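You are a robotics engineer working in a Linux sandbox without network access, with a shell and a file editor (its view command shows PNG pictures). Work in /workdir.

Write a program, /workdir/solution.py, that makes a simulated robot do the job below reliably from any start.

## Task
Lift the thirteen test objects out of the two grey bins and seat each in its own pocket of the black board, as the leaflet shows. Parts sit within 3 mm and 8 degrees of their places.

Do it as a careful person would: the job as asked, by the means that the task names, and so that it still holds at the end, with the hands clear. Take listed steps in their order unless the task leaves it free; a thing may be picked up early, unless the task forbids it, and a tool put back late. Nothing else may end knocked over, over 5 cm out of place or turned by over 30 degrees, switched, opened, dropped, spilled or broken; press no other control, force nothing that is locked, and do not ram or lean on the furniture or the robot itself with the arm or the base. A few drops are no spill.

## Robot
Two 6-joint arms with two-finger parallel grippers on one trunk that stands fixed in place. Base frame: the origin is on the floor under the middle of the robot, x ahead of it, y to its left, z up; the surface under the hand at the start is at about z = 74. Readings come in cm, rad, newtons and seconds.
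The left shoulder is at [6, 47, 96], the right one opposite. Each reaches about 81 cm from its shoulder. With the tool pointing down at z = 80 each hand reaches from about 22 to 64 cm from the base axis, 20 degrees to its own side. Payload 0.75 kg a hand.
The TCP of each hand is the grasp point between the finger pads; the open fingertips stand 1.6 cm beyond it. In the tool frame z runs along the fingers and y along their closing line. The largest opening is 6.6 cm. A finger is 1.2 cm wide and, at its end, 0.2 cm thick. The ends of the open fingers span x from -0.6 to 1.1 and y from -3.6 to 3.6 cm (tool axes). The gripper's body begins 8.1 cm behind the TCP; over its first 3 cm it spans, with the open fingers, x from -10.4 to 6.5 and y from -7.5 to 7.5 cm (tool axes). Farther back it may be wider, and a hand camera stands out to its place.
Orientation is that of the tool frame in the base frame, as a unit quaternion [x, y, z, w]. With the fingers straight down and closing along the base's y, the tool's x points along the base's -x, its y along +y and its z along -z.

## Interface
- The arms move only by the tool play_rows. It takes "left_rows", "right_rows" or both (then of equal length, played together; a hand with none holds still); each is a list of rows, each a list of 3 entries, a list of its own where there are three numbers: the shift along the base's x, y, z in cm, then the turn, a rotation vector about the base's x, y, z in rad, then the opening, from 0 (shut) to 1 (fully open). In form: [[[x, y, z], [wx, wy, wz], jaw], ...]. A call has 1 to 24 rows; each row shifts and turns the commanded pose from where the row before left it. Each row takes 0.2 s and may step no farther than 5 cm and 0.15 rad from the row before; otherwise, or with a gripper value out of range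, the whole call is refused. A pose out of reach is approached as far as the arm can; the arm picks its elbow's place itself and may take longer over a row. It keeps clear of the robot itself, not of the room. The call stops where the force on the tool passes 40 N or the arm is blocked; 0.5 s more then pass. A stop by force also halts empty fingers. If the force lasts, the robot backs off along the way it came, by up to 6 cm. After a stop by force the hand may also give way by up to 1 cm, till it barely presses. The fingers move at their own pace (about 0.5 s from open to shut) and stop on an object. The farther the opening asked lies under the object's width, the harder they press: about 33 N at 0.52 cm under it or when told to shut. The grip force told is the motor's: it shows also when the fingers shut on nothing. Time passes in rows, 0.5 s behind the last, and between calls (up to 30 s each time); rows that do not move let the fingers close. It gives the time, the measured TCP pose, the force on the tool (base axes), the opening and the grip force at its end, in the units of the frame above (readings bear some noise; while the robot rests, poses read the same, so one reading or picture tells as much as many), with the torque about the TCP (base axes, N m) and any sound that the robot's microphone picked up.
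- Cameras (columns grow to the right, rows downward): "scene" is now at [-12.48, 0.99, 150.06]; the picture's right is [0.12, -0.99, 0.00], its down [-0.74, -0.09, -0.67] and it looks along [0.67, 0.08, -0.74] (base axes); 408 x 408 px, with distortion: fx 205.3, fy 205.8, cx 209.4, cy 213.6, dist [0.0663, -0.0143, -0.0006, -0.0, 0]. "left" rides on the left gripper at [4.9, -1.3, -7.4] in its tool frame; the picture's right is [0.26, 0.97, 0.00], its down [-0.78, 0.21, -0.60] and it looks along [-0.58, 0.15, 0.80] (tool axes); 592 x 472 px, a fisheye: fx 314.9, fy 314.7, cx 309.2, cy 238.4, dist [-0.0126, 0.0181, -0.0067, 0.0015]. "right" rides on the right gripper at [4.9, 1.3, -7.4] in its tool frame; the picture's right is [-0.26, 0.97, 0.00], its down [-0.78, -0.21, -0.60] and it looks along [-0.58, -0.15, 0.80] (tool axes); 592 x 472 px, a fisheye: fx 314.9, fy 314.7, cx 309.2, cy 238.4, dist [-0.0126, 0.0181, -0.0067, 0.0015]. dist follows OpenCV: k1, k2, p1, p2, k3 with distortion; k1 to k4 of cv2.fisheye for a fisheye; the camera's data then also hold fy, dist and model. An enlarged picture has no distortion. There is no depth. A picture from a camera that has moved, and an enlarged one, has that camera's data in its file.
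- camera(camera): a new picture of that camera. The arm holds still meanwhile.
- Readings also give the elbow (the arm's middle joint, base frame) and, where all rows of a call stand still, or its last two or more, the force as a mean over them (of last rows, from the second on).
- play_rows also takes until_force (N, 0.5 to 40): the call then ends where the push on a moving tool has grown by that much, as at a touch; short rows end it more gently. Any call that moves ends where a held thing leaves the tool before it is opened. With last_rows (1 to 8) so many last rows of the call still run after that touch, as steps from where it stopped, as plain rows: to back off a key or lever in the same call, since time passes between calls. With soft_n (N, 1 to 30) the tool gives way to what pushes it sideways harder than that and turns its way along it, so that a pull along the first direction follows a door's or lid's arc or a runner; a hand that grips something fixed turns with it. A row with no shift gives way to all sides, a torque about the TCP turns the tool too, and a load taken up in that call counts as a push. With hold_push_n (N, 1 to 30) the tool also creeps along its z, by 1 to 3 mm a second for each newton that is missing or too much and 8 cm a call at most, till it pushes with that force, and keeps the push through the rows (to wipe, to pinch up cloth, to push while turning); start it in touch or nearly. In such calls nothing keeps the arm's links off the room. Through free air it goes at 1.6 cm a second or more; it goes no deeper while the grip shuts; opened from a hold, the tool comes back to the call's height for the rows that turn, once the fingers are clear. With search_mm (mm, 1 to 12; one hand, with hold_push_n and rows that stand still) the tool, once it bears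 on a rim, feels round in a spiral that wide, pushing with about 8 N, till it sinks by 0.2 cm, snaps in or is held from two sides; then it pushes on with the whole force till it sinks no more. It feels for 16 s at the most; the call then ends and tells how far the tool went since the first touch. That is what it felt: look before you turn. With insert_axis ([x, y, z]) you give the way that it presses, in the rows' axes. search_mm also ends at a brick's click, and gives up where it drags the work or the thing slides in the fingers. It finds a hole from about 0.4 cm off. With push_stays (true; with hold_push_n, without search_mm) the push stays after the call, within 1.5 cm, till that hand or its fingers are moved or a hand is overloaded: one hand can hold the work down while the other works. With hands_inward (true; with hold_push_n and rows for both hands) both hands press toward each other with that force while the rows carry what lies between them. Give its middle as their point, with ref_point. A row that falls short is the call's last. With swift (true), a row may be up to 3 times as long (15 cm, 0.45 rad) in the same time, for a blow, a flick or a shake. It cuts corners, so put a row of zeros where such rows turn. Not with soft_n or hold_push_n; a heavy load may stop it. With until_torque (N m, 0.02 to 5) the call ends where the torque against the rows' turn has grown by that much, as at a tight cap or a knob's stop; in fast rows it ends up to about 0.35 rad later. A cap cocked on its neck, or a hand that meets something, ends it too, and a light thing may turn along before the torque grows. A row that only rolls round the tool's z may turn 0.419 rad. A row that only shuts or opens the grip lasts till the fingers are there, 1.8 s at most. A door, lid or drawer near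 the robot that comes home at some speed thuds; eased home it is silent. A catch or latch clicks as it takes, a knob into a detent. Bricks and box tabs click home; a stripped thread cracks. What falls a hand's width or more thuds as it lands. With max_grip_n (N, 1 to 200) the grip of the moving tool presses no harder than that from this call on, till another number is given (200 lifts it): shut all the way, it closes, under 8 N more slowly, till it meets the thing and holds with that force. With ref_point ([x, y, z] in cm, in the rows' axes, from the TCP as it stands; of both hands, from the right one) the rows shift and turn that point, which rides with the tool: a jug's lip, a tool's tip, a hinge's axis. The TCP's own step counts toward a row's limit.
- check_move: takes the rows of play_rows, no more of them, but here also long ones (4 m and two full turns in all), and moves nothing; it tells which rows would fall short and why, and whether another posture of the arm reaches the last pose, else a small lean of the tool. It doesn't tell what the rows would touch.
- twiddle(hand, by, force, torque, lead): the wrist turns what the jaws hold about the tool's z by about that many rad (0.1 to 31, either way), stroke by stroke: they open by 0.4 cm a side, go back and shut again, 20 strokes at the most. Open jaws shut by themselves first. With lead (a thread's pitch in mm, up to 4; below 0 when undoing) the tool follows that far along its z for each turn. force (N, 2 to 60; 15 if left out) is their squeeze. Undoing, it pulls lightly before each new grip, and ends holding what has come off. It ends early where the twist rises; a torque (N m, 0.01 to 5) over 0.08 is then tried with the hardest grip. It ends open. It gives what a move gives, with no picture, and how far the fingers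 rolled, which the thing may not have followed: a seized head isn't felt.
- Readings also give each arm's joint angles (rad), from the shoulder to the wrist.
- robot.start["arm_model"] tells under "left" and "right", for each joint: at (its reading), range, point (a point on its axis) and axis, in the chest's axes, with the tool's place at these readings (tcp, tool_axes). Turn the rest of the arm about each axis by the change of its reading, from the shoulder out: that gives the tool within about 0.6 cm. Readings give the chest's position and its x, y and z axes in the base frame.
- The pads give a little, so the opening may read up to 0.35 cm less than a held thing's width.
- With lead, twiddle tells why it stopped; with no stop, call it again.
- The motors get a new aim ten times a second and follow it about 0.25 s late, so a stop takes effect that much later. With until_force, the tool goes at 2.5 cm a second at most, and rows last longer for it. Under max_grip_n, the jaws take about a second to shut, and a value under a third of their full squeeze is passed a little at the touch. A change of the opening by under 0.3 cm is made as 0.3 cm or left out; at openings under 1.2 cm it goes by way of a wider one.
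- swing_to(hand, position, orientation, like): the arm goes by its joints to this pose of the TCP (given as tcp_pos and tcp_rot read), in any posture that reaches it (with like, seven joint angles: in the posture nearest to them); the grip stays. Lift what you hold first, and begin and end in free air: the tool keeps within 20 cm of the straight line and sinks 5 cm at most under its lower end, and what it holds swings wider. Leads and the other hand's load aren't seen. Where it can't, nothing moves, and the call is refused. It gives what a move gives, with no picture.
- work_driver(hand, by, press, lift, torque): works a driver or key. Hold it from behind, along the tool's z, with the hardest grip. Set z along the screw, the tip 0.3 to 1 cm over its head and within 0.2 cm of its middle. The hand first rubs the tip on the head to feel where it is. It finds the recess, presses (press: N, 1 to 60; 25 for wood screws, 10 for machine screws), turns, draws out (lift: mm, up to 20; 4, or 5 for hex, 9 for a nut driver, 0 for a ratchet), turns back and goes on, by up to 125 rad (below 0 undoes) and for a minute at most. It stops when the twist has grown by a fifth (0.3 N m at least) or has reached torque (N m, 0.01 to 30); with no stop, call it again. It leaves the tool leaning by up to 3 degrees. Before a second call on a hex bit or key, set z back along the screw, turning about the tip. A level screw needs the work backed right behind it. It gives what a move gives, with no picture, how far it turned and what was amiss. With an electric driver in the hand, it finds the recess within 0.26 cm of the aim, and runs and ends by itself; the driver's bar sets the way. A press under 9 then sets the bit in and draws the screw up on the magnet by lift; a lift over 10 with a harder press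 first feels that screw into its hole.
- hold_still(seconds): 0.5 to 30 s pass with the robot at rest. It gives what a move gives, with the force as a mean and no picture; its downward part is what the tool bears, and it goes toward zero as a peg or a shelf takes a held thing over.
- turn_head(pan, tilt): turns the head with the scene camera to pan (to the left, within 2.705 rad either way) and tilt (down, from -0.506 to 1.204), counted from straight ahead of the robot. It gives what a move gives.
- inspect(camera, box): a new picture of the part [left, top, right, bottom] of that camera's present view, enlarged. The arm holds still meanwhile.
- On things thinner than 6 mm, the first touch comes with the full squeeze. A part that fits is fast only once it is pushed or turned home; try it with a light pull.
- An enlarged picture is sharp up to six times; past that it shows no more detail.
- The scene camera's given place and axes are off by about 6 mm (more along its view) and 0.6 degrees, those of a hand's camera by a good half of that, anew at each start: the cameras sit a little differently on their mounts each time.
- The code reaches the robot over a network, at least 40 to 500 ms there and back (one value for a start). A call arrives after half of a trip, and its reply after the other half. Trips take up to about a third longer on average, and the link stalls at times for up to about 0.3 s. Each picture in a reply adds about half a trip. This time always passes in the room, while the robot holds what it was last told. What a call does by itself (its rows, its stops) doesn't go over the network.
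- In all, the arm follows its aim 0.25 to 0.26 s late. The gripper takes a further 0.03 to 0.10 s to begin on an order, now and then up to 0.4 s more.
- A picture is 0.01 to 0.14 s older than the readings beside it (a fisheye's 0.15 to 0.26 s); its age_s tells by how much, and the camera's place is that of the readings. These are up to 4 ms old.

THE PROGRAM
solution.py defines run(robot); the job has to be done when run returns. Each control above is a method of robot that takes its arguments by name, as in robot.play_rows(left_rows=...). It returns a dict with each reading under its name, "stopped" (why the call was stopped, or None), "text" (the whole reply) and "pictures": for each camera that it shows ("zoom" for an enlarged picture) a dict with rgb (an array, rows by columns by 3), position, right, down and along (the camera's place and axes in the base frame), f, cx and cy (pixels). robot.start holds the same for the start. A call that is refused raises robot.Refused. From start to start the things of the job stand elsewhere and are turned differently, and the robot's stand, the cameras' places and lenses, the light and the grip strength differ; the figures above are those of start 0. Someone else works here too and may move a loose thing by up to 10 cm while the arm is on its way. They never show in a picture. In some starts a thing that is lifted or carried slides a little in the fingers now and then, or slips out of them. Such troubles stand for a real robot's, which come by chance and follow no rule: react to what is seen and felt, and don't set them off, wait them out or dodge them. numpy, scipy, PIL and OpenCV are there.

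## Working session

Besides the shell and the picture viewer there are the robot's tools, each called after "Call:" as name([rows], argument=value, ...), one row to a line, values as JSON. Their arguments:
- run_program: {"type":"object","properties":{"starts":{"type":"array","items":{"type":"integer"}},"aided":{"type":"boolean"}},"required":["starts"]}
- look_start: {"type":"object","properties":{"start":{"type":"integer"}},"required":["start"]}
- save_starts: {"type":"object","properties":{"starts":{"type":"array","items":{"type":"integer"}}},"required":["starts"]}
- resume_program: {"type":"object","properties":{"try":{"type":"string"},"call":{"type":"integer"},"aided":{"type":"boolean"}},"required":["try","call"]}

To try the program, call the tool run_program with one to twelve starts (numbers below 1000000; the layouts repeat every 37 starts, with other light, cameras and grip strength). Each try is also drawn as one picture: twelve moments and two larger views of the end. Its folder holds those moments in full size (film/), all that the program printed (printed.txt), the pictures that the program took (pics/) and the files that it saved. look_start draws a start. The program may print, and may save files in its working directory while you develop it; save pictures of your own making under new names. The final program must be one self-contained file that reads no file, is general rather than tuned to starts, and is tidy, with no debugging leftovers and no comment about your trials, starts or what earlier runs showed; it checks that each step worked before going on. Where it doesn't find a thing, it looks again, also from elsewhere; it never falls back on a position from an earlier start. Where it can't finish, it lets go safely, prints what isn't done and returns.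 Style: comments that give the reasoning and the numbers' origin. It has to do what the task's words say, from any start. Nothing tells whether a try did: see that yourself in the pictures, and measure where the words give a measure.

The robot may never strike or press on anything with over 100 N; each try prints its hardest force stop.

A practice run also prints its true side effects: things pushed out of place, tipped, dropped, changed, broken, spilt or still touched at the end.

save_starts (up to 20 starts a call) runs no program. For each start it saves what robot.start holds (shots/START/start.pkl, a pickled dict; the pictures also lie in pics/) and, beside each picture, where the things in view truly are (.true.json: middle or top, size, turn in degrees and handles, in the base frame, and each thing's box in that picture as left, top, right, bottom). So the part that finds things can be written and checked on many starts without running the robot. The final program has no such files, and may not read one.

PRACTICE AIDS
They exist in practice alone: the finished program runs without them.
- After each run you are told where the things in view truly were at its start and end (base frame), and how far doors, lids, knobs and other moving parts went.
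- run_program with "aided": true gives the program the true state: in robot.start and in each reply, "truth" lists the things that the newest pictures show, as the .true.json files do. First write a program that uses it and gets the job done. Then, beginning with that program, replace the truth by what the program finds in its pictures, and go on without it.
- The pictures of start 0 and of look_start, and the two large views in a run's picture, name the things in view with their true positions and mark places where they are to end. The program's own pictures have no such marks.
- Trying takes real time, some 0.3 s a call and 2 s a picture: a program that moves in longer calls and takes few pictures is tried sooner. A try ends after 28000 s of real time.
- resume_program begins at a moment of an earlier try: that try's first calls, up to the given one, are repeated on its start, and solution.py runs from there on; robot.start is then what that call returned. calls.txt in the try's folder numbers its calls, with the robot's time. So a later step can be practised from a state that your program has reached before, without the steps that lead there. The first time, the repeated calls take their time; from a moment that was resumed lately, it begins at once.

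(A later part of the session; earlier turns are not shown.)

```bash
cd /workdir && cat src/p1_geometry.py src/p4_arm.py
```

```text
import copy
import itertools

import cv2
import numpy as np
from scipy.linalg import block_diag
from scipy.spatial import ConvexHull
from scipy.spatial.transform import Rotation

# ----------------------------------------------------------------------------------------------
# Geometry. Lengths are in cm, poses are 4 x 4 matrices.
# ----------------------------------------------------------------------------------------------

UP = np.array([0.0, 0.0, 1.0])
DEG = np.pi / 180


def unit(v):
    return v / np.maximum(np.linalg.norm(v, axis=-1, keepdims=True), 1e-12)


def turn(rotvec):
    return Rotation.from_rotvec(rotvec).as_matrix()


def about(axis, angle):
    return turn(np.multiply.outer(angle, np.eye(3)[axis]))


def pose(R=np.eye(3), t=(0, 0, 0)):
    """One pose or a stack of them, as with the functions below."""
    T = np.zeros(np.broadcast_shapes(np.shape(R)[:-2], np.shape(t)[:-1]) + (4, 4))
    T[..., :3, :3], T[..., :3, 3], T[..., 3, 3] = R, t, 1
    return T


def flat_pose(x, y, z, yaw):
    return pose(about(2, yaw), (x, y, z))


def inverse(T):
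    return np.linalg.inv(T)


def moved(T, points):
    return points @ T[..., :3, :3].swapaxes(-1, -2) + (T[:3, 3] if T.ndim == 2 else T[:, None, :3, 3])


def shifted(T, shift):
    return pose(T[..., :3, :3], T[..., :3, 3] + shift)


def nudged(T, step):
    """T shifted by step[:3] and turned about its own origin by the rotation vector step[3:]."""
    return pose(turn(step[..., 3:]) @ T[..., :3, :3], T[..., :3, 3] + step[..., :3])


def gap(T, base):
    """The step for which nudged(base, step) is T."""
    rotation = Rotation.from_matrix(T[..., :3, :3] @ base[..., :3, :3].swapaxes(-1, -2))
    return np.concatenate([T[..., :3, 3] - base[..., :3, 3], rotation.as_rotvec()], -1)


def carried(T, lever):
    """Maps a small step in T's own axes to the step, in outer axes, of a point `lever` away from T."""
    M = np.zeros(np.shape(lever)[:-1] + (6, 6))
    M[..., :3, :3] = M[..., 3:, 3:] = T[..., :3, :3]
    M[..., :3, 3:] = np.cross(T[..., :3, :3], np.asarray(lever)[..., None], axis=-2)
    return M


def length(v):
    return np.linalg.norm(v, axis=-1)


def ring(a, b=None, n=48, span=2 * np.pi):
    angle = np.linspace(0, span, n, endpoint=span < 6)
    return np.c_[a * np.cos(angle), (a if b is None else b) * np.sin(angle)]


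def rectangle(w, h, y=0.0):
    return np.array([[w, h], [-w, h], [-w, -h], [w, -h]]) / 2 + [0, y]


def at_height(outline, z):
    return np.c_[outline, np.full(len(outline), z)]


def side_normals(outline):
    """Outward normals of the sides of an anticlockwise outline; side i starts at corner i."""
    along = unit(np.roll(outline, -1, 0) - outline)
    return np.c_[along[:, 1], -along[:, 0]]


def grown(outline, by):
    after = side_normals(outline)
    before = np.roll(after, 1, 0)
    return outline + by * (after + before) / (1 + (after * before).sum(1))[:, None]


def inside(outline, points):
    a, b = outline, np.roll(outline, -1, 0)
    x, y = points[:, :1], points[:, 1:2]
    crosses = (a[:, 1] > y) != (b[:, 1] > y)
    slope = (b[:, 0] - a[:, 0]) / np.where(a[:, 1] == b[:, 1], 1, b[:, 1] - a[:, 1])
    return (crosses & (x < a[:, 0] + (y - a[:, 1]) * slope)).sum(1) % 2 == 1


def along_lines(starts, ends, step):
    """Points about `step` apart on straight lines, their directions and the line each is on."""
    total = np.r_[0, np.cumsum(length(ends - starts))]
    count = max(int(total[-1] / step), 1)
    s = (np.arange(count) + 0.5) * total[-1] / count
    line = np.searchsorted(total, s) - 1
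    direction = unit(ends - starts)[line]
    return starts[line] + direction * (s - total[line])[:, None], direction, line


def along_loop(outline, z, step):
    corners = at_height(outline, z)
    return along_lines(corners, np.roll(corners, -1, 0), step)


class Convex:
    """A convex lump, kept as its face planes: it hides things and is kept clear of."""

    def __init__(self, corners, planes=None):
        self.corners = np.asarray(corners, float)
        if planes is None:
            hull = ConvexHull(self.corners)
            self.corners = self.corners[hull.vertices]
            planes = np.unique(hull.equations.round(5), axis=0)
        self.planes = planes
        self.centre = (self.corners.min(0) + self.corners.max(0)) / 2
        self.radius = np.linalg.norm(self.corners - self.centre, axis=1).max()

    def at(self, T):
        normals = self.planes[:, :3] @ T[:3, :3].T
        return Convex(moved(T, self.corners), np.c_[normals, self.planes[:, 3] - normals @ T[:3, 3]])

    def distance(self, points):
        """Distance to the farthest face plane: exact beside a face, too small beside an edge."""
        return (points @ self.planes[:, :3].T + self.planes[:, 3]).max(-1)

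    def hides(self, eye, points, margin):
        """Which lines of sight from eye to points pass through the lump grown by margin."""
        sight, to_centre = points - eye, self.centre - eye
        share = np.clip(sight @ to_centre / (sight * sight).sum(1), 0, 1)
        near = np.linalg.norm(sight * share[:, None] - to_centre, axis=1) < self.radius + max(margin, 0) * 2
        if near.any():
            height = self.planes[:, :3] @ eye + self.planes[:, 3] - margin
            rate = sight[near] @ self.planes[:, :3].T
            meet = -height / np.where(np.abs(rate) < 1e-9, 1e-9, rate)
            enter = np.where(rate < 0, meet, 0).max(1)
            leave = np.where(rate >= 0, meet, 1).min(1)
            near[near] = enter < np.minimum(leave, 1)
        return near


def hidden(lumps, eye, points, margin):
    result = np.zeros(len(points), bool)
    for lump in lumps:
        result |= lump.hides(eye, points, margin)
    return result


# ----------------------------------------------------------------------------------------------
# The arms. Three poses of a hand are kept apart: as commanded, as read from the motors, and the
# true one, which is in the frame in which the board was found and is learnt from the hand camera.
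# ----------------------------------------------------------------------------------------------


class Trouble(Exception):
    """A step didn't go as planned; the job looks again and plans anew."""


class Impossible(Trouble):
    """Trying again at once won't help."""


class Arm:
    # Links (cm) and the kink in the upper arm (rad), as in robot.start["arm_model"].
    UPPER, KINK, FORE, HAND = 30.585, 0.196, 30.0, 19.97
    TOOL = np.array([[0, 0, 1], [0, 1, 0], [-1, 0, 0]])
    # Joint ranges. The elbow is never driven straighter than 0.3, and the wrist is kept bent
    # one way, so that the arm never has to flip its forearm.
    LOW, HIGH = np.array([-3.05, -1.8, 0.3, -3.05, 0.08, -3.05]), np.array([3.05, 1.221, 3.1, 3.05, 2.19, 3.05])
    # A joint rests off its command (mrad) by a constant, by its sag for each cm of the weight's lever,
    # and by friction. These measured means and spreads only start the estimate, which learns from every move.
    LAGS = np.array([(0, 0, 2.8), (0, 0.42, 2.2), (0, 0.2, 2.2), (0, 1.5, 2.8), (0, 0.6, 2.8), (0, 0, 2.8)])
    LAG_SPREADS = np.array([(1.5, 0, 1.2), (3, 0.1, 0.9), (3, 0.1, 1), (2, 0.8, 1.5), (2, 0.4, 1.5), (2, 0, 1.5)])
    LAG_SCATTER = np.array([1.0, 2.5, 4.0, 2.5, 3.0, 2.5])
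    # Spreads of what puts the true pose off the read one: the joints' zeros, their sag under the
    # hand's weight, the shoulder's place, the hand's seat on the wrist, and a rest that changes with posture.
    ERRORS = np.r_[np.full(6, 1.0 * DEG), np.full(6, 0.7 * DEG), spread(0.8, 0.6), spread(0.3, 2.0), spread(0.12, 0.5)]

    def __init__(self, robot, name):
        self.robot, self.name, self.side = robot, name, 1 if name == "left" else -1
        self.shoulder = np.array(robot.start["arm_model"][name]["point"][1]) + robot.start["chest position"]
        self.mirror = np.array([-self.side, 1, 1, -self.side, 1, -self.side])
        self.gripper = Gripper(self.side)
        self.read(robot.start)
        self.command, self.jaw = self.forward(self.q), self.gripper.width / Gripper.FULL
        self.offset, self.adrift = np.zeros(6), True  # adrift: the commanded pose isn't known exactly
        self.lags, self.lag_covariance = self.LAGS.copy(), np.eye(3) * self.LAG_SPREADS[:, None] ** 2
        self.mount = inverse(self.command) @ View(robot.start["pictures"][name]).given
        self.errors, self.covariance, self.seen_at = np.zeros(len(self.ERRORS)), np.diag(self.ERRORS ** 2), self.q
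        self.cargo = None  # a Body in the tool's frame

    def read(self, reply):
        self.q = np.delete(reply[f"{self.name}_joint angles"], 2) * self.mirror
        self.gripper.width = reply[f"{self.name}_width"]

    # Kinematics, for one posture or a stack of them.

    def chain(self, q):
        """The tool's pose, each joint's axis, and a point on each axis."""
        base = about(2, q[..., 0])
        elbow = self.shoulder + (base @ about(1, q[..., 1] + self.KINK))[..., 2] * self.UPPER
        fore = base @ about(1, q[..., 1] + q[..., 2] - np.pi / 2)
        wrist, rolled = elbow + fore[..., 0] * self.FORE, fore @ about(0, q[..., 3])
        hand = rolled @ about(1, q[..., 4]) @ about(0, q[..., 5])
        axes = np.stack([base[..., 2], base[..., 1], base[..., 1], fore[..., 0], rolled[..., 1], hand[..., 0]], -2)
        points = np.stack([self.shoulder + 0 * elbow] * 2 + [elbow] + [wrist] * 3, -2)
        return pose(hand @ self.TOOL, wrist + hand[..., 0] * self.HAND), axes, points

    def forward(self, q):
        return self.chain(q)[0]

    @staticmethod
    def levers(T, axes, points):
        """The lever about each joint of the hand's weight, which is taken to act 12 cm behind the TCP."""
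        return np.cross(axes, T[..., None, :3, 3] - 12 * T[..., None, :3, 2] - points)[..., 2]

    def solve(self, T):
        """The joints for a read pose, and the reach to spare; beyond its reach the wrist stops short."""
        x, y, z = np.moveaxis(T[..., :3, 3] - self.HAND * T[..., :3, 2] - self.shoulder, -1, 0)
        distance, slope = np.sqrt(x * x + y * y + z * z), np.arctan2(np.hypot(x, y), z)
        # The upper arm can't be lowered to level, so a low wrist needs a bent elbow. It sags 7 mrad past its command.
        beyond = np.maximum(slope - self.KINK - self.HIGH[1] - 0.007, 0)
        least = np.maximum(beyond + np.arcsin(np.minimum(np.sin(beyond) * self.UPPER / self.FORE, 1)),
                           self.LOW[2] - self.KINK)
        squares, product = self.UPPER ** 2 + self.FORE ** 2, 2 * self.UPPER * self.FORE
        bend = np.maximum(np.arccos(np.clip((distance ** 2 - squares) / product, -1, 1)), least)
        upper = slope - np.arctan2(self.FORE * np.sin(bend), self.UPPER + self.FORE * np.cos(bend))
        fore = about(2, np.arctan2(y, x)) @ about(1, upper + bend - np.pi / 2)
        R = fore.swapaxes(-1, -2) @ T[..., :3, :3] @ self.TOOL.T
        q = [np.arctan2(y, x), upper - self.KINK, bend + self.KINK, np.arctan2(R[..., 1, 0], -R[..., 2, 0]),
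             np.arccos(np.clip(R[..., 0, 0], -1, 1)), np.arctan2(R[..., 0, 1], R[..., 0, 2])]
        return np.stack(q, -1), np.sqrt(squares + product * np.cos(least)) - distance

    # The true pose. A Kalman filter keeps the errors listed in ERRORS.

    def effects(self, q):
        """The read pose, and how each error shifts and turns the hand from there."""
        T, axes, points = self.chain(q)
        joints = np.concatenate([np.cross(axes, T[..., None, :3, 3] - points), axes], -1).swapaxes(-1, -2)
        sag = self.levers(T, axes, points)[..., None, :] / [1, 50, 30, 8, 8, 8]  # as shares of the usual levers
        lever = T[..., :3, 3] - [50, 0, TABLE_Z]
        rest = np.eye(6) * self.nearness(q)[..., None, None]
        return T, np.concatenate([joints, joints * sag, carried(np.eye(4), lever), carried(T, 0 * lever), rest], -1)

    def nearness(self, q):
        return np.exp(-length(q - self.seen_at) / 0.8)

    def true(self, q):
        T, effects = self.effects(q)
        return nudged(T, effects @ self.errors)

    @property
    def tool(self):
        return self.true(self.q)

    def joints_for(self, T):
        """The joints that put the hand truly at T, and the reach to spare."""
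        q, spare = self.solve(T)
        for _ in range(2):
            q, spare = self.solve(nudged(T, -self.effects(q)[1] @ self.errors))
        return q, spare

    def expected_camera(self):
        """Moves the filter on to the present posture; gives the camera as it should stand."""
        kept = np.r_[np.ones(len(self.ERRORS) - 6), np.full(6, 0.95 * self.nearness(self.q))]
        self.errors, self.seen_at = self.errors * kept, self.q
        self.covariance = self.covariance * np.outer(kept, kept) + np.diag(self.ERRORS ** 2 * (1 - kept ** 2))
        tool = self.tool
        self.to_camera = carried(np.eye(4), tool[:3, :3] @ self.mount[:3, 3]) @ self.effects(self.q)[1]
        return Body(None, tool @ self.mount, self.to_camera @ self.covariance @ self.to_camera.T)

    def learn(self, camera):
        """Takes over what a fit made of the expected camera."""
        gain = self.covariance @ self.to_camera.T @ np.linalg.inv(camera.prior)
        self.errors = self.errors + gain @ gap(camera.T, camera.expected)
        self.covariance = self.covariance + gain @ (camera.covariance - camera.prior) @ gain.T

    # Moving.

    def send(self, commands):
        """Plays rows through the commanded poses."""
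        rows = []
        for T in commands:
            step = gap(T, self.command)
            for left in range(int(max(length(step[:3]) / 4.5, length(step[3:]) / 0.14)) + 1, 0, -1):
                # The robot rounds what it is sent; rounding here keeps track of its commanded pose.
                step = gap(T, self.command) / left
                rows.append([step[:3].round(2).tolist(), step[3:].round(3).tolist(), round(self.jaw, 2)])
                self.command = nudged(self.command, np.r_[rows[-1][0], rows[-1][1]])
        for first in range(0, len(rows), 24):
            reply = self.robot.play_rows(**{f"{self.name}_rows": rows[first:first + 24]})
            self.read(reply)
            if reply["stopped"]:
                self.command, self.offset, self.adrift = self.forward(self.q), np.zeros(6), True
                raise Trouble(f"the {self.name} arm was stopped: {reply['stopped']}")
            if self.cargo and self.gripper.width < 0.5:
                self.command, self.offset, self.adrift = self.forward(self.q), np.zeros(6), True
                raise Trouble(f"the {self.cargo.model.name} has slipped out")

    def swing(self, T):
        """Goes to a pose given outright, after which the commanded pose is known exactly."""
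        like = np.insert(self.solve(T)[0] * self.mirror, 2, 0)
        position, orientation = T[:3, 3].round(2), Rotation.from_matrix(T[:3, :3]).as_quat().round(3)
        self.read(self.robot.swing_to(hand=self.name, position=position.tolist(), orientation=orientation.tolist(),
                                      like=like.tolist()))
        self.command, self.adrift = pose(Rotation.from_quat(orientation).as_matrix(), position), False
        self.offset = self.solve(self.command)[0] - self.q

    def lag_terms(self, q, direction):
        levers = self.levers(*self.chain(q))
        return np.stack([1 + 0 * levers, levers, direction * np.maximum(np.abs(levers) / 10, 1)], -1)

    def learn_lags(self, direction):
        """One step of recursive least squares for each joint that has just moved."""
        terms = self.lag_terms(self.q, direction)
        self.lag_covariance[:, 0, 0] += 0.3 ** 2
        shared = (self.lag_covariance @ terms[..., None])[..., 0] * np.abs(direction)[:, None]
        gain = shared / ((shared * terms).sum(1) + self.LAG_SCATTER ** 2)[:, None]
        surprise = 1000 * self.offset - (terms * self.lags).sum(1)
        self.lags += gain * np.clip(surprise, -4 * self.LAG_SCATTER, 4 * self.LAG_SCATTER)[:, None]
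        self.lag_covariance -= gain[:, :, None] * shared[:, None]

    def follow(self, path, pace, touching=False):
        """Moves through the postures in `path` at up to `pace` cm a row.

        Each joint's command leads it by its lag, so where a joint turns back its slack is taken up first."""
        commands, last, turned_at, direction = [self.q + self.offset], self.q, self.q, np.zeros(6)
        for q in path:
            moving = np.abs(q - turned_at) > 0.0008  # half an encoder's step
            direction, turned_at = np.where(moving, np.sign(q - turned_at), direction), np.where(moving, q, turned_at)
            lead = np.where(direction, (self.lag_terms(q, direction) * self.lags).sum(1) / 1000, self.offset)
            commands, last = commands + [last + lead, q + lead], q
        commands = np.clip(commands, self.LOW, self.HIGH)
        steps = gap(self.forward(commands[1:]), self.forward(commands[:-1]))
        way = np.r_[0, np.cumsum(np.maximum(length(steps[:, :3]), 20 * length(steps[:, 3:])))]
        # The arm strays by about a twentieth of its step and takes some six rows to get over it, so
        # the last rows shrink by 0.3 each; it then lands within about a millimetre.
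        stations, step = [0.0], 0.0
        while len(stations) < 2 or stations[-1] < way[-1]:
            step = min(pace, step + 0.6, 0.3 * (way[-1] - stations[-1]) + 0.025)
            stations.append(stations[-1] + step)
        self.send(self.forward(np.array([np.interp(stations[1:], way, joint) for joint in commands.T]).T))
        self.offset = commands[-1] - self.q
        if not (touching or self.adrift):
            self.learn_lags(direction)

    def line_to(self, T, pace=1.2, touching=False):
        """Moves the hand in a straight line to the true pose T."""
        start = self.tool
        shares = np.linspace(0, 1, int(length(gap(T, start)[:3]) / 0.5) + 2)[1:, None]
        self.follow(self.joints_for(nudged(start, gap(T, start) * shares))[0], pace, touching)

    def set_jaw(self, width):
        self.jaw = float(np.clip(width / Gripper.FULL, 0, 1))
        self.send([self.command])

    def points(self):
        """Points round the hand and what it holds, in the tool's frame."""
        points = self.gripper.points(max(self.gripper.width, self.jaw * Gripper.FULL))
        return points if self.cargo is None else np.vstack([points, moved(self.cargo.T, self.cargo.model.hull.corners)])

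    def rise(self, terrain):
        """Goes straight up till the hand and what it holds are clear for travel."""
        for _ in range(3):
            lift = terrain.lift(self.tool[None], self.points())[0] + 3 * self.adrift
            if lift < 0.6:
                break
            self.line_to(shifted(self.tool, UP * lift))
            if self.adrift:
                self.swing(self.forward(self.q + self.offset))

    def travel(self, T, terrain):
        """Goes by the joints to T, or to where it is clear above T, and over all that lies between."""
        self.rise(terrain)
        if self.adrift:
            self.swing(self.forward(self.q + self.offset))
        poses = self.true(np.linspace(self.q, self.joints_for(T)[0], 41))
        heights, lifts = poses[:, 2, 3], terrain.lift(poses, self.points())
        if self.cargo is None:
            # Someone may have moved a part, so an empty hand passes 1.5 cm over the tallest that a bin could hold.
            tallest = Bin.FLOOR_Z + max(solid.height for solid in SOLIDS)
            lifts = np.maximum(lifts, tallest + 1.5 - moved(poses, self.points())[..., 2].min(1))
        way = np.r_[0, np.cumsum(length(gap(poses[1:], poses[:-1]) * [1, 1, 0, 8, 8, 8]))]
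        # Where the hand is fast it strays more, so it gets up to 1 cm more room there.
        lowest = heights + lifts + np.minimum(np.minimum(way, way[-1] - way) / 6, 1)
        # Climbs start early, at a slope of 1 in 1, and there are no dips between two humps.
        wanted = np.maximum((lowest - np.abs(way - way[:, None])).max(1), np.linspace(heights[0], T[2, 3], len(way)))
        wanted = np.minimum(np.maximum.accumulate(wanted), np.maximum.accumulate(wanted[::-1])[::-1])
        self.follow(self.joints_for(shifted(poses, np.outer(wanted - heights, UP)))[0], 2.6)
```

```bash
cd /workdir && cat src/p5_plan.py; cat dev/hooks.py; cat dev/sm.py
```

```text
# ----------------------------------------------------------------------------------------------
# Planning. The far pockets are reached only with an outstretched arm and a hand that leans by up
# to 60 degrees, which a bin's walls rarely allow, and some only by the other arm. So a part is
# set down on the table and taken anew wherever no single grip is good at both ends.
# ----------------------------------------------------------------------------------------------

HOPELESS, AWKWARD = 1000.0, 30.0  # costs; a move that is easy in every way costs about 1
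RELEASE = 0.45  # how far each finger is drawn back from a part that has been put down


class Terrain:
    """The height of whatever stands on the table. Hands come straight down, so heights tell all."""

    CELL, CORNER, SHAPE = 0.25, np.array([5.0, -80.0]), (380, 640)
    # Margins (cm) beside and above things, and the cost of a hand that comes within them.
    MARGINS = np.array([(0.2, 0.05, HOPELESS), (0.5, 0.2, 3.0), (0.9, 0.4, 1.0), (1.5, 0.7, 0.4)])

    def __init__(self, lumps):
        height = np.full(self.SHAPE, TABLE_Z, np.float32)
        for lump in lumps:
            (i0, j0), (i1, j1) = self.cells(lump.corners.min(0)), self.cells(lump.corners.max(0))
            xy = self.CORNER + self.CELL * (np.dstack(np.mgrid[i0:i1 + 1, j0:j1 + 1]) + 0.5)
            upward = np.where(np.abs(lump.planes[:, 2]) < 1e-4, 1e-4, lump.planes[:, 2])
            # Upright faces are moved out by half a cell, so that thin walls don't fall between cells.
            z = (0.1 * length(lump.planes[:, :2]) - xy @ lump.planes[:, :2].T - lump.planes[:, 3]) / upward
            top = np.minimum(z[..., upward > 0].min(-1), lump.corners[:, 2].max())
            patch = height[i0:i1 + 1, j0:j1 + 1]
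            patch[:] = np.where(top >= z[..., upward < 0].max(-1), np.maximum(top, patch), patch)
        sizes = 2 * np.rint(self.MARGINS[:, 0] / self.CELL).astype(int) + 1
        self.heights = np.dstack([cv2.dilate(height, cv2.getStructuringElement(cv2.MORPH_ELLIPSE, (n, n))) + float(above)
                                  for n, above in zip(sizes, self.MARGINS[:, 1])])

    def cells(self, points):
        return np.moveaxis(np.clip((points[..., :2] - self.CORNER) / self.CELL, 0, np.array(self.SHAPE) - 1), -1, 0).astype(int)

    def intrusion(self, points):
        """How deep each set of points dips into each margin."""
        i, j = self.cells(points)
        return (self.heights[i, j] - points[..., 2:].astype(np.float32)).max(-2)

    def cost(self, points):
        return np.clip(self.intrusion(points) / 0.2, 0, 1) @ self.MARGINS[:, 2]

    def lift(self, tools, points):
        """How far each pose of a hand has to rise to pass 1.5 cm over everything."""
        return self.intrusion(moved(tools, points))[:, -1] + 0.8


class Grips:
    """The ways to hold a solid: tool poses in its frame, with the jaws' widths and a cost for each."""

    # How much less deep than usual the fingertips go, the play between each open finger and the solid,
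    # and the cost of that. The hand is placed to about 0.2 cm, so the last way is left for tight corners.
    WAYS = [(0, 0.75, 0), (0.3, 0.75, 3), (0.3, 0.25, 10)]

    def __init__(self, solid, tools, widths, costs, plays):
        self.solid, self.tools, self.widths, self.costs = solid, tools, widths, costs
        across = np.abs(moved(inverse(tools), solid.hull.corners)[..., 1]).max(1)
        self.openings = np.minimum(2 * (across + plays), Gripper.FULL)

    @classmethod
    def of(cls, solid, thorough):
        """Each pinch, either way round and from every 5 degrees about it, but for twins of one another.

        Only a thorough set has the awkward pinches and ways."""
        kept, known = [], set()
        for (axis, middle, width, cost), (back, play, extra) in itertools.product(solid.pinches, cls.WAYS):
            if (cost >= 5 or extra) and not thorough:
                continue
            down = np.array([0, 1.0, 0]) if abs(axis[2]) > 0.9 else -UP
            ways = [(axis, 0)] if isinstance(solid, Ball) else itertools.product((axis, -axis), range(0, 360, 5))
            for y, angle in ways:
                z = turn(y * angle * DEG) @ down
                tool = pose(np.c_[np.cross(y, z), y, z], middle - back * z) @ pose(t=-Gripper.PAD)
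                if (play, *np.rint(tool * 97).flat) not in known:
                    known |= {(play, *np.rint(twin * 97).flat) for twin in solid.turns @ tool}
                    kept.append((tool, width, cost + extra, play))
        return cls(solid, *map(np.array, zip(*kept)))

    def rate(self, arm, place, terrain, openings):
        """For each grip, the cost and pose of the best hand that holds the solid so at `place`."""
        tools = (place @ self.solid.turns)[None] @ self.tools[:, None]
        costs = np.full(tools.shape[:2], HOPELESS)
        tried = (tools[..., 2, 2] < -np.cos(66 * DEG)) & (np.abs(tools[..., 2, 1]) < np.sin(22 * DEG))
        if tried.any():
            tried[tried] = arm.solve(tools[tried])[1] > -3
        if tried.any():
            costs[tried] = posture_cost(arm, tools[tried])
            # Of the many turns of a round solid, only the handiest are checked for room.
            tried &= (costs < HOPELESS) & (costs <= np.sort(costs, 1)[:, :100 if len(costs) == 1 else 24][:, -1:])
            costs[~tried] = HOPELESS
            costs[tried] += terrain.cost(moved(tools[tried], arm.gripper.points(openings[np.nonzero(tried)[0]])))
        best = np.arange(len(costs)), costs.argmin(1)
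        return costs[best], tools[best]


def posture_cost(arm, tools):
    q, spare = arm.joints_for(tools)

    def over(value, easy, scale):
        return (np.maximum(value - easy, 0) / scale) ** 2

    # The hand leans with its camera underneath, which then sees the board ever more edgewise.
    lean = np.arcsin(-tools[:, 2, 0])
    cost = over(lean, 15 * DEG, 30 * DEG) + over(-lean, 0, 30 * DEG) + over(np.abs(tools[:, 2, 1]), 0, 0.15)
    # A motor's zero can be a degree off, so the shoulder may meet its stop at a reading of 1.20 already.
    cost += over(-spare, -2.5, 1.5) + over(-spare, -0.5, 0.25) + over(q[:, 1], 1.17, 0.01)
    cost += (over(np.abs(q[:, 3]), 0.8, 0.8) + over(-q[:, 4], -0.6, 0.2) + over(q[:, 4], 1.8, 0.25)
             + over(np.abs(q[:, 5]), 1.0, 2.0) + over(np.abs(q[:, 5]), 2.6, 0.2))
    within = ((q[:, 3:] > arm.LOW[3:] + 0.05) & (q[:, 3:] < arm.HIGH[3:] - 0.05)).all(1)
    return np.where(within & (spare > -0.3), cost, HOPELESS)


class Plan:
    """The cheapest way from where a solid is to its seat, with up to two stops on the way.

    Stops and seats are (pose, cost) pairs, and each stop gets the cost of going on from there."""

    MOVE = 4.0  # the cost of one more pick and place

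    def __init__(self, grips, arms, terrain, seats, stops):
        self.grips, self.arms, self.terrain, self.seats, self.stops = grips, arms, terrain, seats, stops
        # For each arm and grip, the cost of the rest of the way: straight to the seat, and by any way.
        self.direct = np.array([np.min([self.putting(arm, grips, T)[0] + cost for T, cost in seats[arm]], 0) for arm in arms])
        self.onward, self.stop_costs = self.direct, None

    def putting(self, arm, grips, place):
        return grips.rate(arm, place, self.terrain, grips.widths + 2 * RELEASE)

    def add_stops(self):
        """Rating the stops takes seconds, so it is left till one could be of use."""
        if self.stop_costs is None:
            grips, self.stop_costs = self.grips, np.zeros(0)
            if self.stops:
                at_stop = np.array([[grips.rate(arm, T, self.terrain, grips.openings)[0] + cost / 2 for arm in self.arms]
                                    for T, cost in self.stops])
                for _ in range(2):
                    self.stop_costs = self.MOVE + (at_stop + grips.costs + self.onward).min((1, 2))
                    self.onward = np.minimum(self.onward, (at_stop + self.stop_costs[:, None, None]).min(0))

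    def first_grip(self, place):
        """The cost of the whole way from `place`, and the arm, grip and hand pose to begin it with."""
        costs, tools = zip(*[self.grips.rate(arm, place, self.terrain, self.grips.openings) for arm in self.arms])
        costs = np.array(costs) + self.grips.costs
        if (costs + self.direct).min() > costs.min() + self.direct.min() + self.MOVE:
            self.add_stops()
        a, g = np.unravel_index((costs + self.onward).argmin(), costs.shape)
        return (costs + self.onward)[a, g], self.arms[a], g, tools[a][g]

    def destination(self, arm):
        """Where to take the solid as it now lies in the hand: the cost, the solid's place and the hand's pose."""
        grip = Grips(self.grips.solid, inverse(arm.cargo.T)[None], np.array([arm.gripper.width]), np.zeros(1), 0)

        def rated(places):
            return [(costs[0] + cost, T, tools[0]) for T, cost in places for costs, tools in [self.putting(arm, grip, T)]]

        options = rated(self.seats[arm])
        if min(option[0] for option in options) > min(self.direct.min() + 2 * self.MOVE, HOPELESS - 1):
            self.add_stops()
            options += rated([(T, cost / 2 + rest) for (T, cost), rest in zip(self.stops, self.stop_costs)])
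        return min(options, key=lambda option: option[0])
# ---- development hooks (not part of the final program) ----
import os, pickle, time, traceback
np.set_printoptions(linewidth=220, suppress=True, precision=2)
class _D:
    t = 0.0; n = 0; calls = 0; truth = {}; data = []; f = None; job = None; t0 = time.time(); rt = 0.0
def _log(*a):
    print(f"[{_D.calls:4d} {_D.t:6.1f}]", *a, file=_D.f, flush=True)
class _Robot:
    def __init__(s, r): s.r = r; s.start = r.start; s.Refused = r.Refused
    def __getattr__(s, name):
        def call(**kw):
            t0 = time.time(); rep = getattr(s.r, name)(**kw); _D.rt += time.time() - t0; _D.calls += 1
            _D.t = rep.get("time", _D.t); _D.last = rep
            if rep.get("truth"): _D.truth = {t["name"]: t for t in rep["truth"]}
            if rep.get("stopped") or any("reach" in k or "sound" in k for k in rep): _log("  !!", name, rep.get("stopped"), {k: v for k, v in rep.items() if "reach" in k or "sound" in k})
            if name == "play_rows": _D.rows = rep
            if name in ("camera", "inspect"): _D.pic = list(rep["pictures"].values())[0]
            return rep
        return call
def _six(g): return np.r_[g[:3], g[3:] / DEG]
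def _overlay(view, sets, scale=1.5):
    im = cv2.resize((255 * (view.rgb / 255.) ** 0.75).astype(np.uint8), None, fx=scale, fy=scale, interpolation=cv2.INTER_CUBIC)
    for cam, bodies, blockers in sets:
        m = Marks(view, cam, bodies, [l.at(cam) for l in blockers], 5)
        if len(m.uv) < 3: continue
        noise = np.hypot(0.4, 0.02 * m.gain); off, st = m.seek(4 * noise); good = (st > 0) & (np.abs(off) < 2 * noise)
        for (u, v), g in zip((m.uv + 0.5) * scale, good):
            u, v = int(u), int(v); im[max(v - 1, 0):v + 1, max(u - 1, 0):u + 1] = (0, 255, 0) if g else (255, 0, 0)
    return im
def _wrap(cls, name):
    def deco(fn):
        orig = getattr(cls, name)
        setattr(cls, name, lambda self, *a, **k: fn(orig, self, *a, **k))
    return deco
def _state(job):
    return dict(board=job.board.T, bins=[b.T for b in job.bins], parts={s.name: (b.T, b.prior) for s, b in job.parts.items()}, seated=[s.name for s in job.seated])
@_wrap(Workplace, "picture")
def _(orig, self, arm):
    _D.view = orig(self, arm); return _D.view
@_wrap(Workplace, "look")
def _(orig, self, arm, *a, **k):
    _D.n += 1; before = arm.tool; cargo0 = arm.cargo; t0 = time.time(); r0 = _D.rt
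    rec = dict(kind="look", n=_D.n, call=_D.calls, arm=arm.name, q=arm.q, mount=arm.mount, width=arm.gripper.width, before=before, cargo0=cargo0 and (cargo0.model.name, cargo0.T, cargo0.support), state=_state(self))
    try:
        return orig(self, arm, *a, **k)
    finally:
        view = _D.view; cam = arm.tool @ arm.mount; bl = self.fingers(arm); sets = []
        txt = ""
        if arm.cargo:
            sets.append((arm.mount, [arm.cargo], list(bl))); bl = bl + [l.at(inverse(arm.mount)) for l in arm.cargo.lumps]
            txt = f"cargo sup {arm.cargo.support:.2f} d {_six(gap(arm.cargo.T, cargo0.T))}"
            tr = _D.truth.get(arm.cargo.model.name)
            if tr:
                s = arm.cargo.model; c = moved(arm.tool @ arm.cargo.T, np.r_[(s.outline.max(0) + s.outline.min(0)) / 2, 0][None])[0]
                txt += f" est-true {c - tr['centre']} tilt {tr['tilt']}"
        sets.append((cam, self.bodies(), bl))
        seen = " ".join(f"{b.model.name.split()[-1][:3] if b.model.name.startswith(('test','wood')) else b.model.name[:3]}{int(100 * b.support)}" for b in self.bodies() if b.shown > 0.15)
        _log(f"  look {_D.n} {arm.name[0]} jump {_six(gap(arm.tool, before))} {txt} | {seen} | {time.time() - t0 - (_D.rt - r0):.1f}s")
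        rec.update(sup={b.model.name: (b.support, b.shown) for b in self.bodies()}, pic=_D.pic, after=arm.tool, cargo=arm.cargo and (arm.cargo.model.name, arm.cargo.T, arm.cargo.support), truth=_D.truth, given=view.given, cov=getattr(_D, "cov", None))
        rec["pic"] = dict(rec["pic"], rgb=cv2.imencode(".png", rec["pic"]["rgb"])[1]); _D.data.append(rec)
        cv2.imwrite(f"look{_D.n:03d}.jpg", _overlay(view, sets)[:, :, ::-1], [cv2.IMWRITE_JPEG_QUALITY, 85])
@_wrap(Arm, "learn")
def _(orig, self, camera):
    _D.cov = (camera.T, camera.covariance, camera.expected, camera.prior); return orig(self, camera)
@_wrap(Arm, "follow")
def _(orig, self, path, pace, *a, **k):
    q0 = self.q; goal = np.atleast_2d(path)[-1]; off0 = self.offset; bias = self.lags.copy()
    try: return orig(self, path, pace, *a, **k)
    finally:
        e = gap(self.forward(self.q), self.forward(goal))
        _D.data.append(dict(kind="move", arm=self.name, q0=q0, goal=goal, q=self.q, offset=self.offset, off0=off0, bias=bias, tail=np.vstack([q0, path])[-3:], cargo=bool(self.cargo), touching=bool(a and a[0]), pace=pace))
        _log(f"  move {self.name[0]} by {gap(self.forward(goal), self.forward(q0))[:3]} err {_six(e)} dq {np.rint((self.q - goal) * 1000).astype(int)} F {_D.rows[self.name + '_force']} w {self.gripper.width}")
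@_wrap(Arm, "set_jaw")
def _(orig, self, width):
    orig(self, width); _log(f"  jaw {self.name[0]} {width:.2f} -> {self.gripper.width} grip {_D.rows[self.name + '_grasp_force']}")
@_wrap(Workplace, "calibrate")
def _(orig, self, arm):
    m = arm.mount; r = orig(self, arm); _log("calibrate", arm.name, r, _six(gap(arm.mount, m)), "offset", np.rint(arm.offset * 1000))
    cv2.imwrite(f"cal_{arm.name}.jpg", _overlay(_D.view, [(arm.mount, [Body(arm.gripper, np.eye(4))], [])])[:, :, ::-1]); return r
@_wrap(Workplace, "search")
def _(orig, self, view, camera, solids, *a, **k):
    if not solids: return orig(self, view, camera, solids, *a, **k)
    had = dict(self.parts); t0 = time.time(); _D.n += 1
    _D.data.append(dict(kind="search", n=_D.n, pic=dict(_D.pic, rgb=cv2.imencode(".png", _D.pic["rgb"])[1]), camera=camera, solids=[s.name for s in solids], args=a, white=view.white, state=_state(self), truth=_D.truth))
    r = orig(self, view, camera, solids, *a, **k)
    _log(f"search {_D.n} {time.time() - t0:.1f}s for", len(solids) > 1 and len(solids) or solids[0].name, a[2:], k.get("askew", ""), [(s.name[:8], b.T[:3, 3].round(1).tolist(), float(round(b.T[2, 2], 2))) for s, b in self.parts.items() if had.get(s) is not b][:1 if len(solids) > 1 else 9], len(self.parts))
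    cv2.imwrite(f"look{_D.n:03d}.jpg", _overlay(view, [(camera, self.bodies(), [])])[:, :, ::-1]); return r
def _desc(arm, T):
    q, sp = arm.joints_for(T); return f"{arm.name} at {T[:3, 3]} lean {np.degrees(np.arcsin(-T[2, 0])):.0f} q {q} spare {sp:.1f}"
@_wrap(Plan, "first_grip")
def _(orig, self, place):
    r = orig(self, place); _log(f"PICK {self.grips.solid.name} cost {r[0]:.1f} w {self.grips.widths[r[2]]} {_desc(r[1], r[3])}"); return r
@_wrap(Plan, "destination")
def _(orig, self, arm, *a, **k):
    r = orig(self, arm, *a, **k); _log(f" dest {r[1][:3, 3]} tilt {np.degrees(np.arccos(np.clip(r[1][2, 2], -1, 1))):.0f} cost {r[0]:.1f} {_desc(arm, r[2])}"); return r
@_wrap(Job, "miss")
def _(orig, self, arm, place):
    r = orig(self, arm, place); now = arm.tool @ arm.cargo.T
    _log(f"  miss {r[0]:.2f} up {r[1]:.2f} {_six(gap(now, arm.cargo.model.like(place, now)))}"); return r
@_wrap(Job, "sits")
def _(orig, self, view, camera, solid, *a):
    r = orig(self, view, camera, solid, *a); tr = _D.truth.get(solid.name); seat = self.seat(solid)
    if not a: _D.data.append(dict(kind="sits", solid=solid.name, pic=dict(_D.pic, rgb=cv2.imencode(".png", _D.pic["rgb"])[1]), camera=camera, state=_state(self)))
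    _log(("SEATED" if r[1] else "NOT SEATED") if a else ("review ok" if r[1] else "review DOUBT"), solid.name, f"sup {r[0].support:.2f} off", _six(gap(solid.like(r[0].T, seat), seat)), tr and a and (tr["centre"], tr["yaw"], tr["tilt"]) or ""); return r
@_wrap(Job, "set_aside")
def _(orig, self, arm):
    _log("SET ASIDE", arm.cargo.model.name); return orig(self, arm)
@_wrap(Job, "attempt")
def _(orig, self, *a):
    r = orig(self, *a)
    if r is not None and not isinstance(r, Trouble): _log("REFUSED", r)
    return r
_Tinit = Trouble.__init__
def _ti(self, *a): _Tinit(self, *a); _log("TROUBLE", *a)
Trouble.__init__ = _ti
_run = run
def run(robot):
    _D.f = open("log.txt", "w"); _D.data = []; _D.n = _D.calls = 0; _D.t0 = time.time(); _D.rt = 0.0
    if os.path.exists("/workdir/dev/tweak.py"): exec(open("/workdir/dev/tweak.py").read(), globals())
    try: _run(_Robot(robot))
    except Exception: _log(traceback.format_exc()); print(traceback.format_exc()[-200:])
    finally:
        _log(f"END real {time.time() - _D.t0:.0f}s in calls {_D.rt:.0f}s"); pickle.dump(_D.data, open("data.pkl", "wb"))
"""short summary of a run: python dev/sm.py RUN"""
import sys,re,pickle,glob,numpy as np
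np.set_printoptions(linewidth=200,suppress=True,precision=2)
for a in sys.argv[1:]:
  for run in sorted(glob.glob(f'/workdir/runs/{a}*')):
    L=open(run+'/log.txt').read().splitlines(); print('==',run.split('/')[-1],L[-1][:70])
    out=[]; cur=None
    for l in L:
        t=l[14:]
        if re.match(r'(TROUBLE|REFUSED|SET ASIDE|NOT SEATED|review DOUBT|  !!|Traceback)',t) or (t.startswith('search') and not re.search(r'for \d',t)): out.append('\n  '+l[:170]+'\n')
        if t.startswith('PICK'): cur=t.split()[1]+t.split()[2][:1]; downs=0
        if t.startswith('  miss'): misses=globals().setdefault('M',[]); M.append(t.split()[1])
        if t.startswith('SEATED'): out.append(f"{cur[:4]}({len(globals().get('M',[]))} s{t.split(' sup ')[1][1:4]}) "); M=[]
    print(''.join(out).replace('\n\n','\n'))
    if any('Traceback' in l for l in L): print('\n'.join(L[-9:-1]))
```

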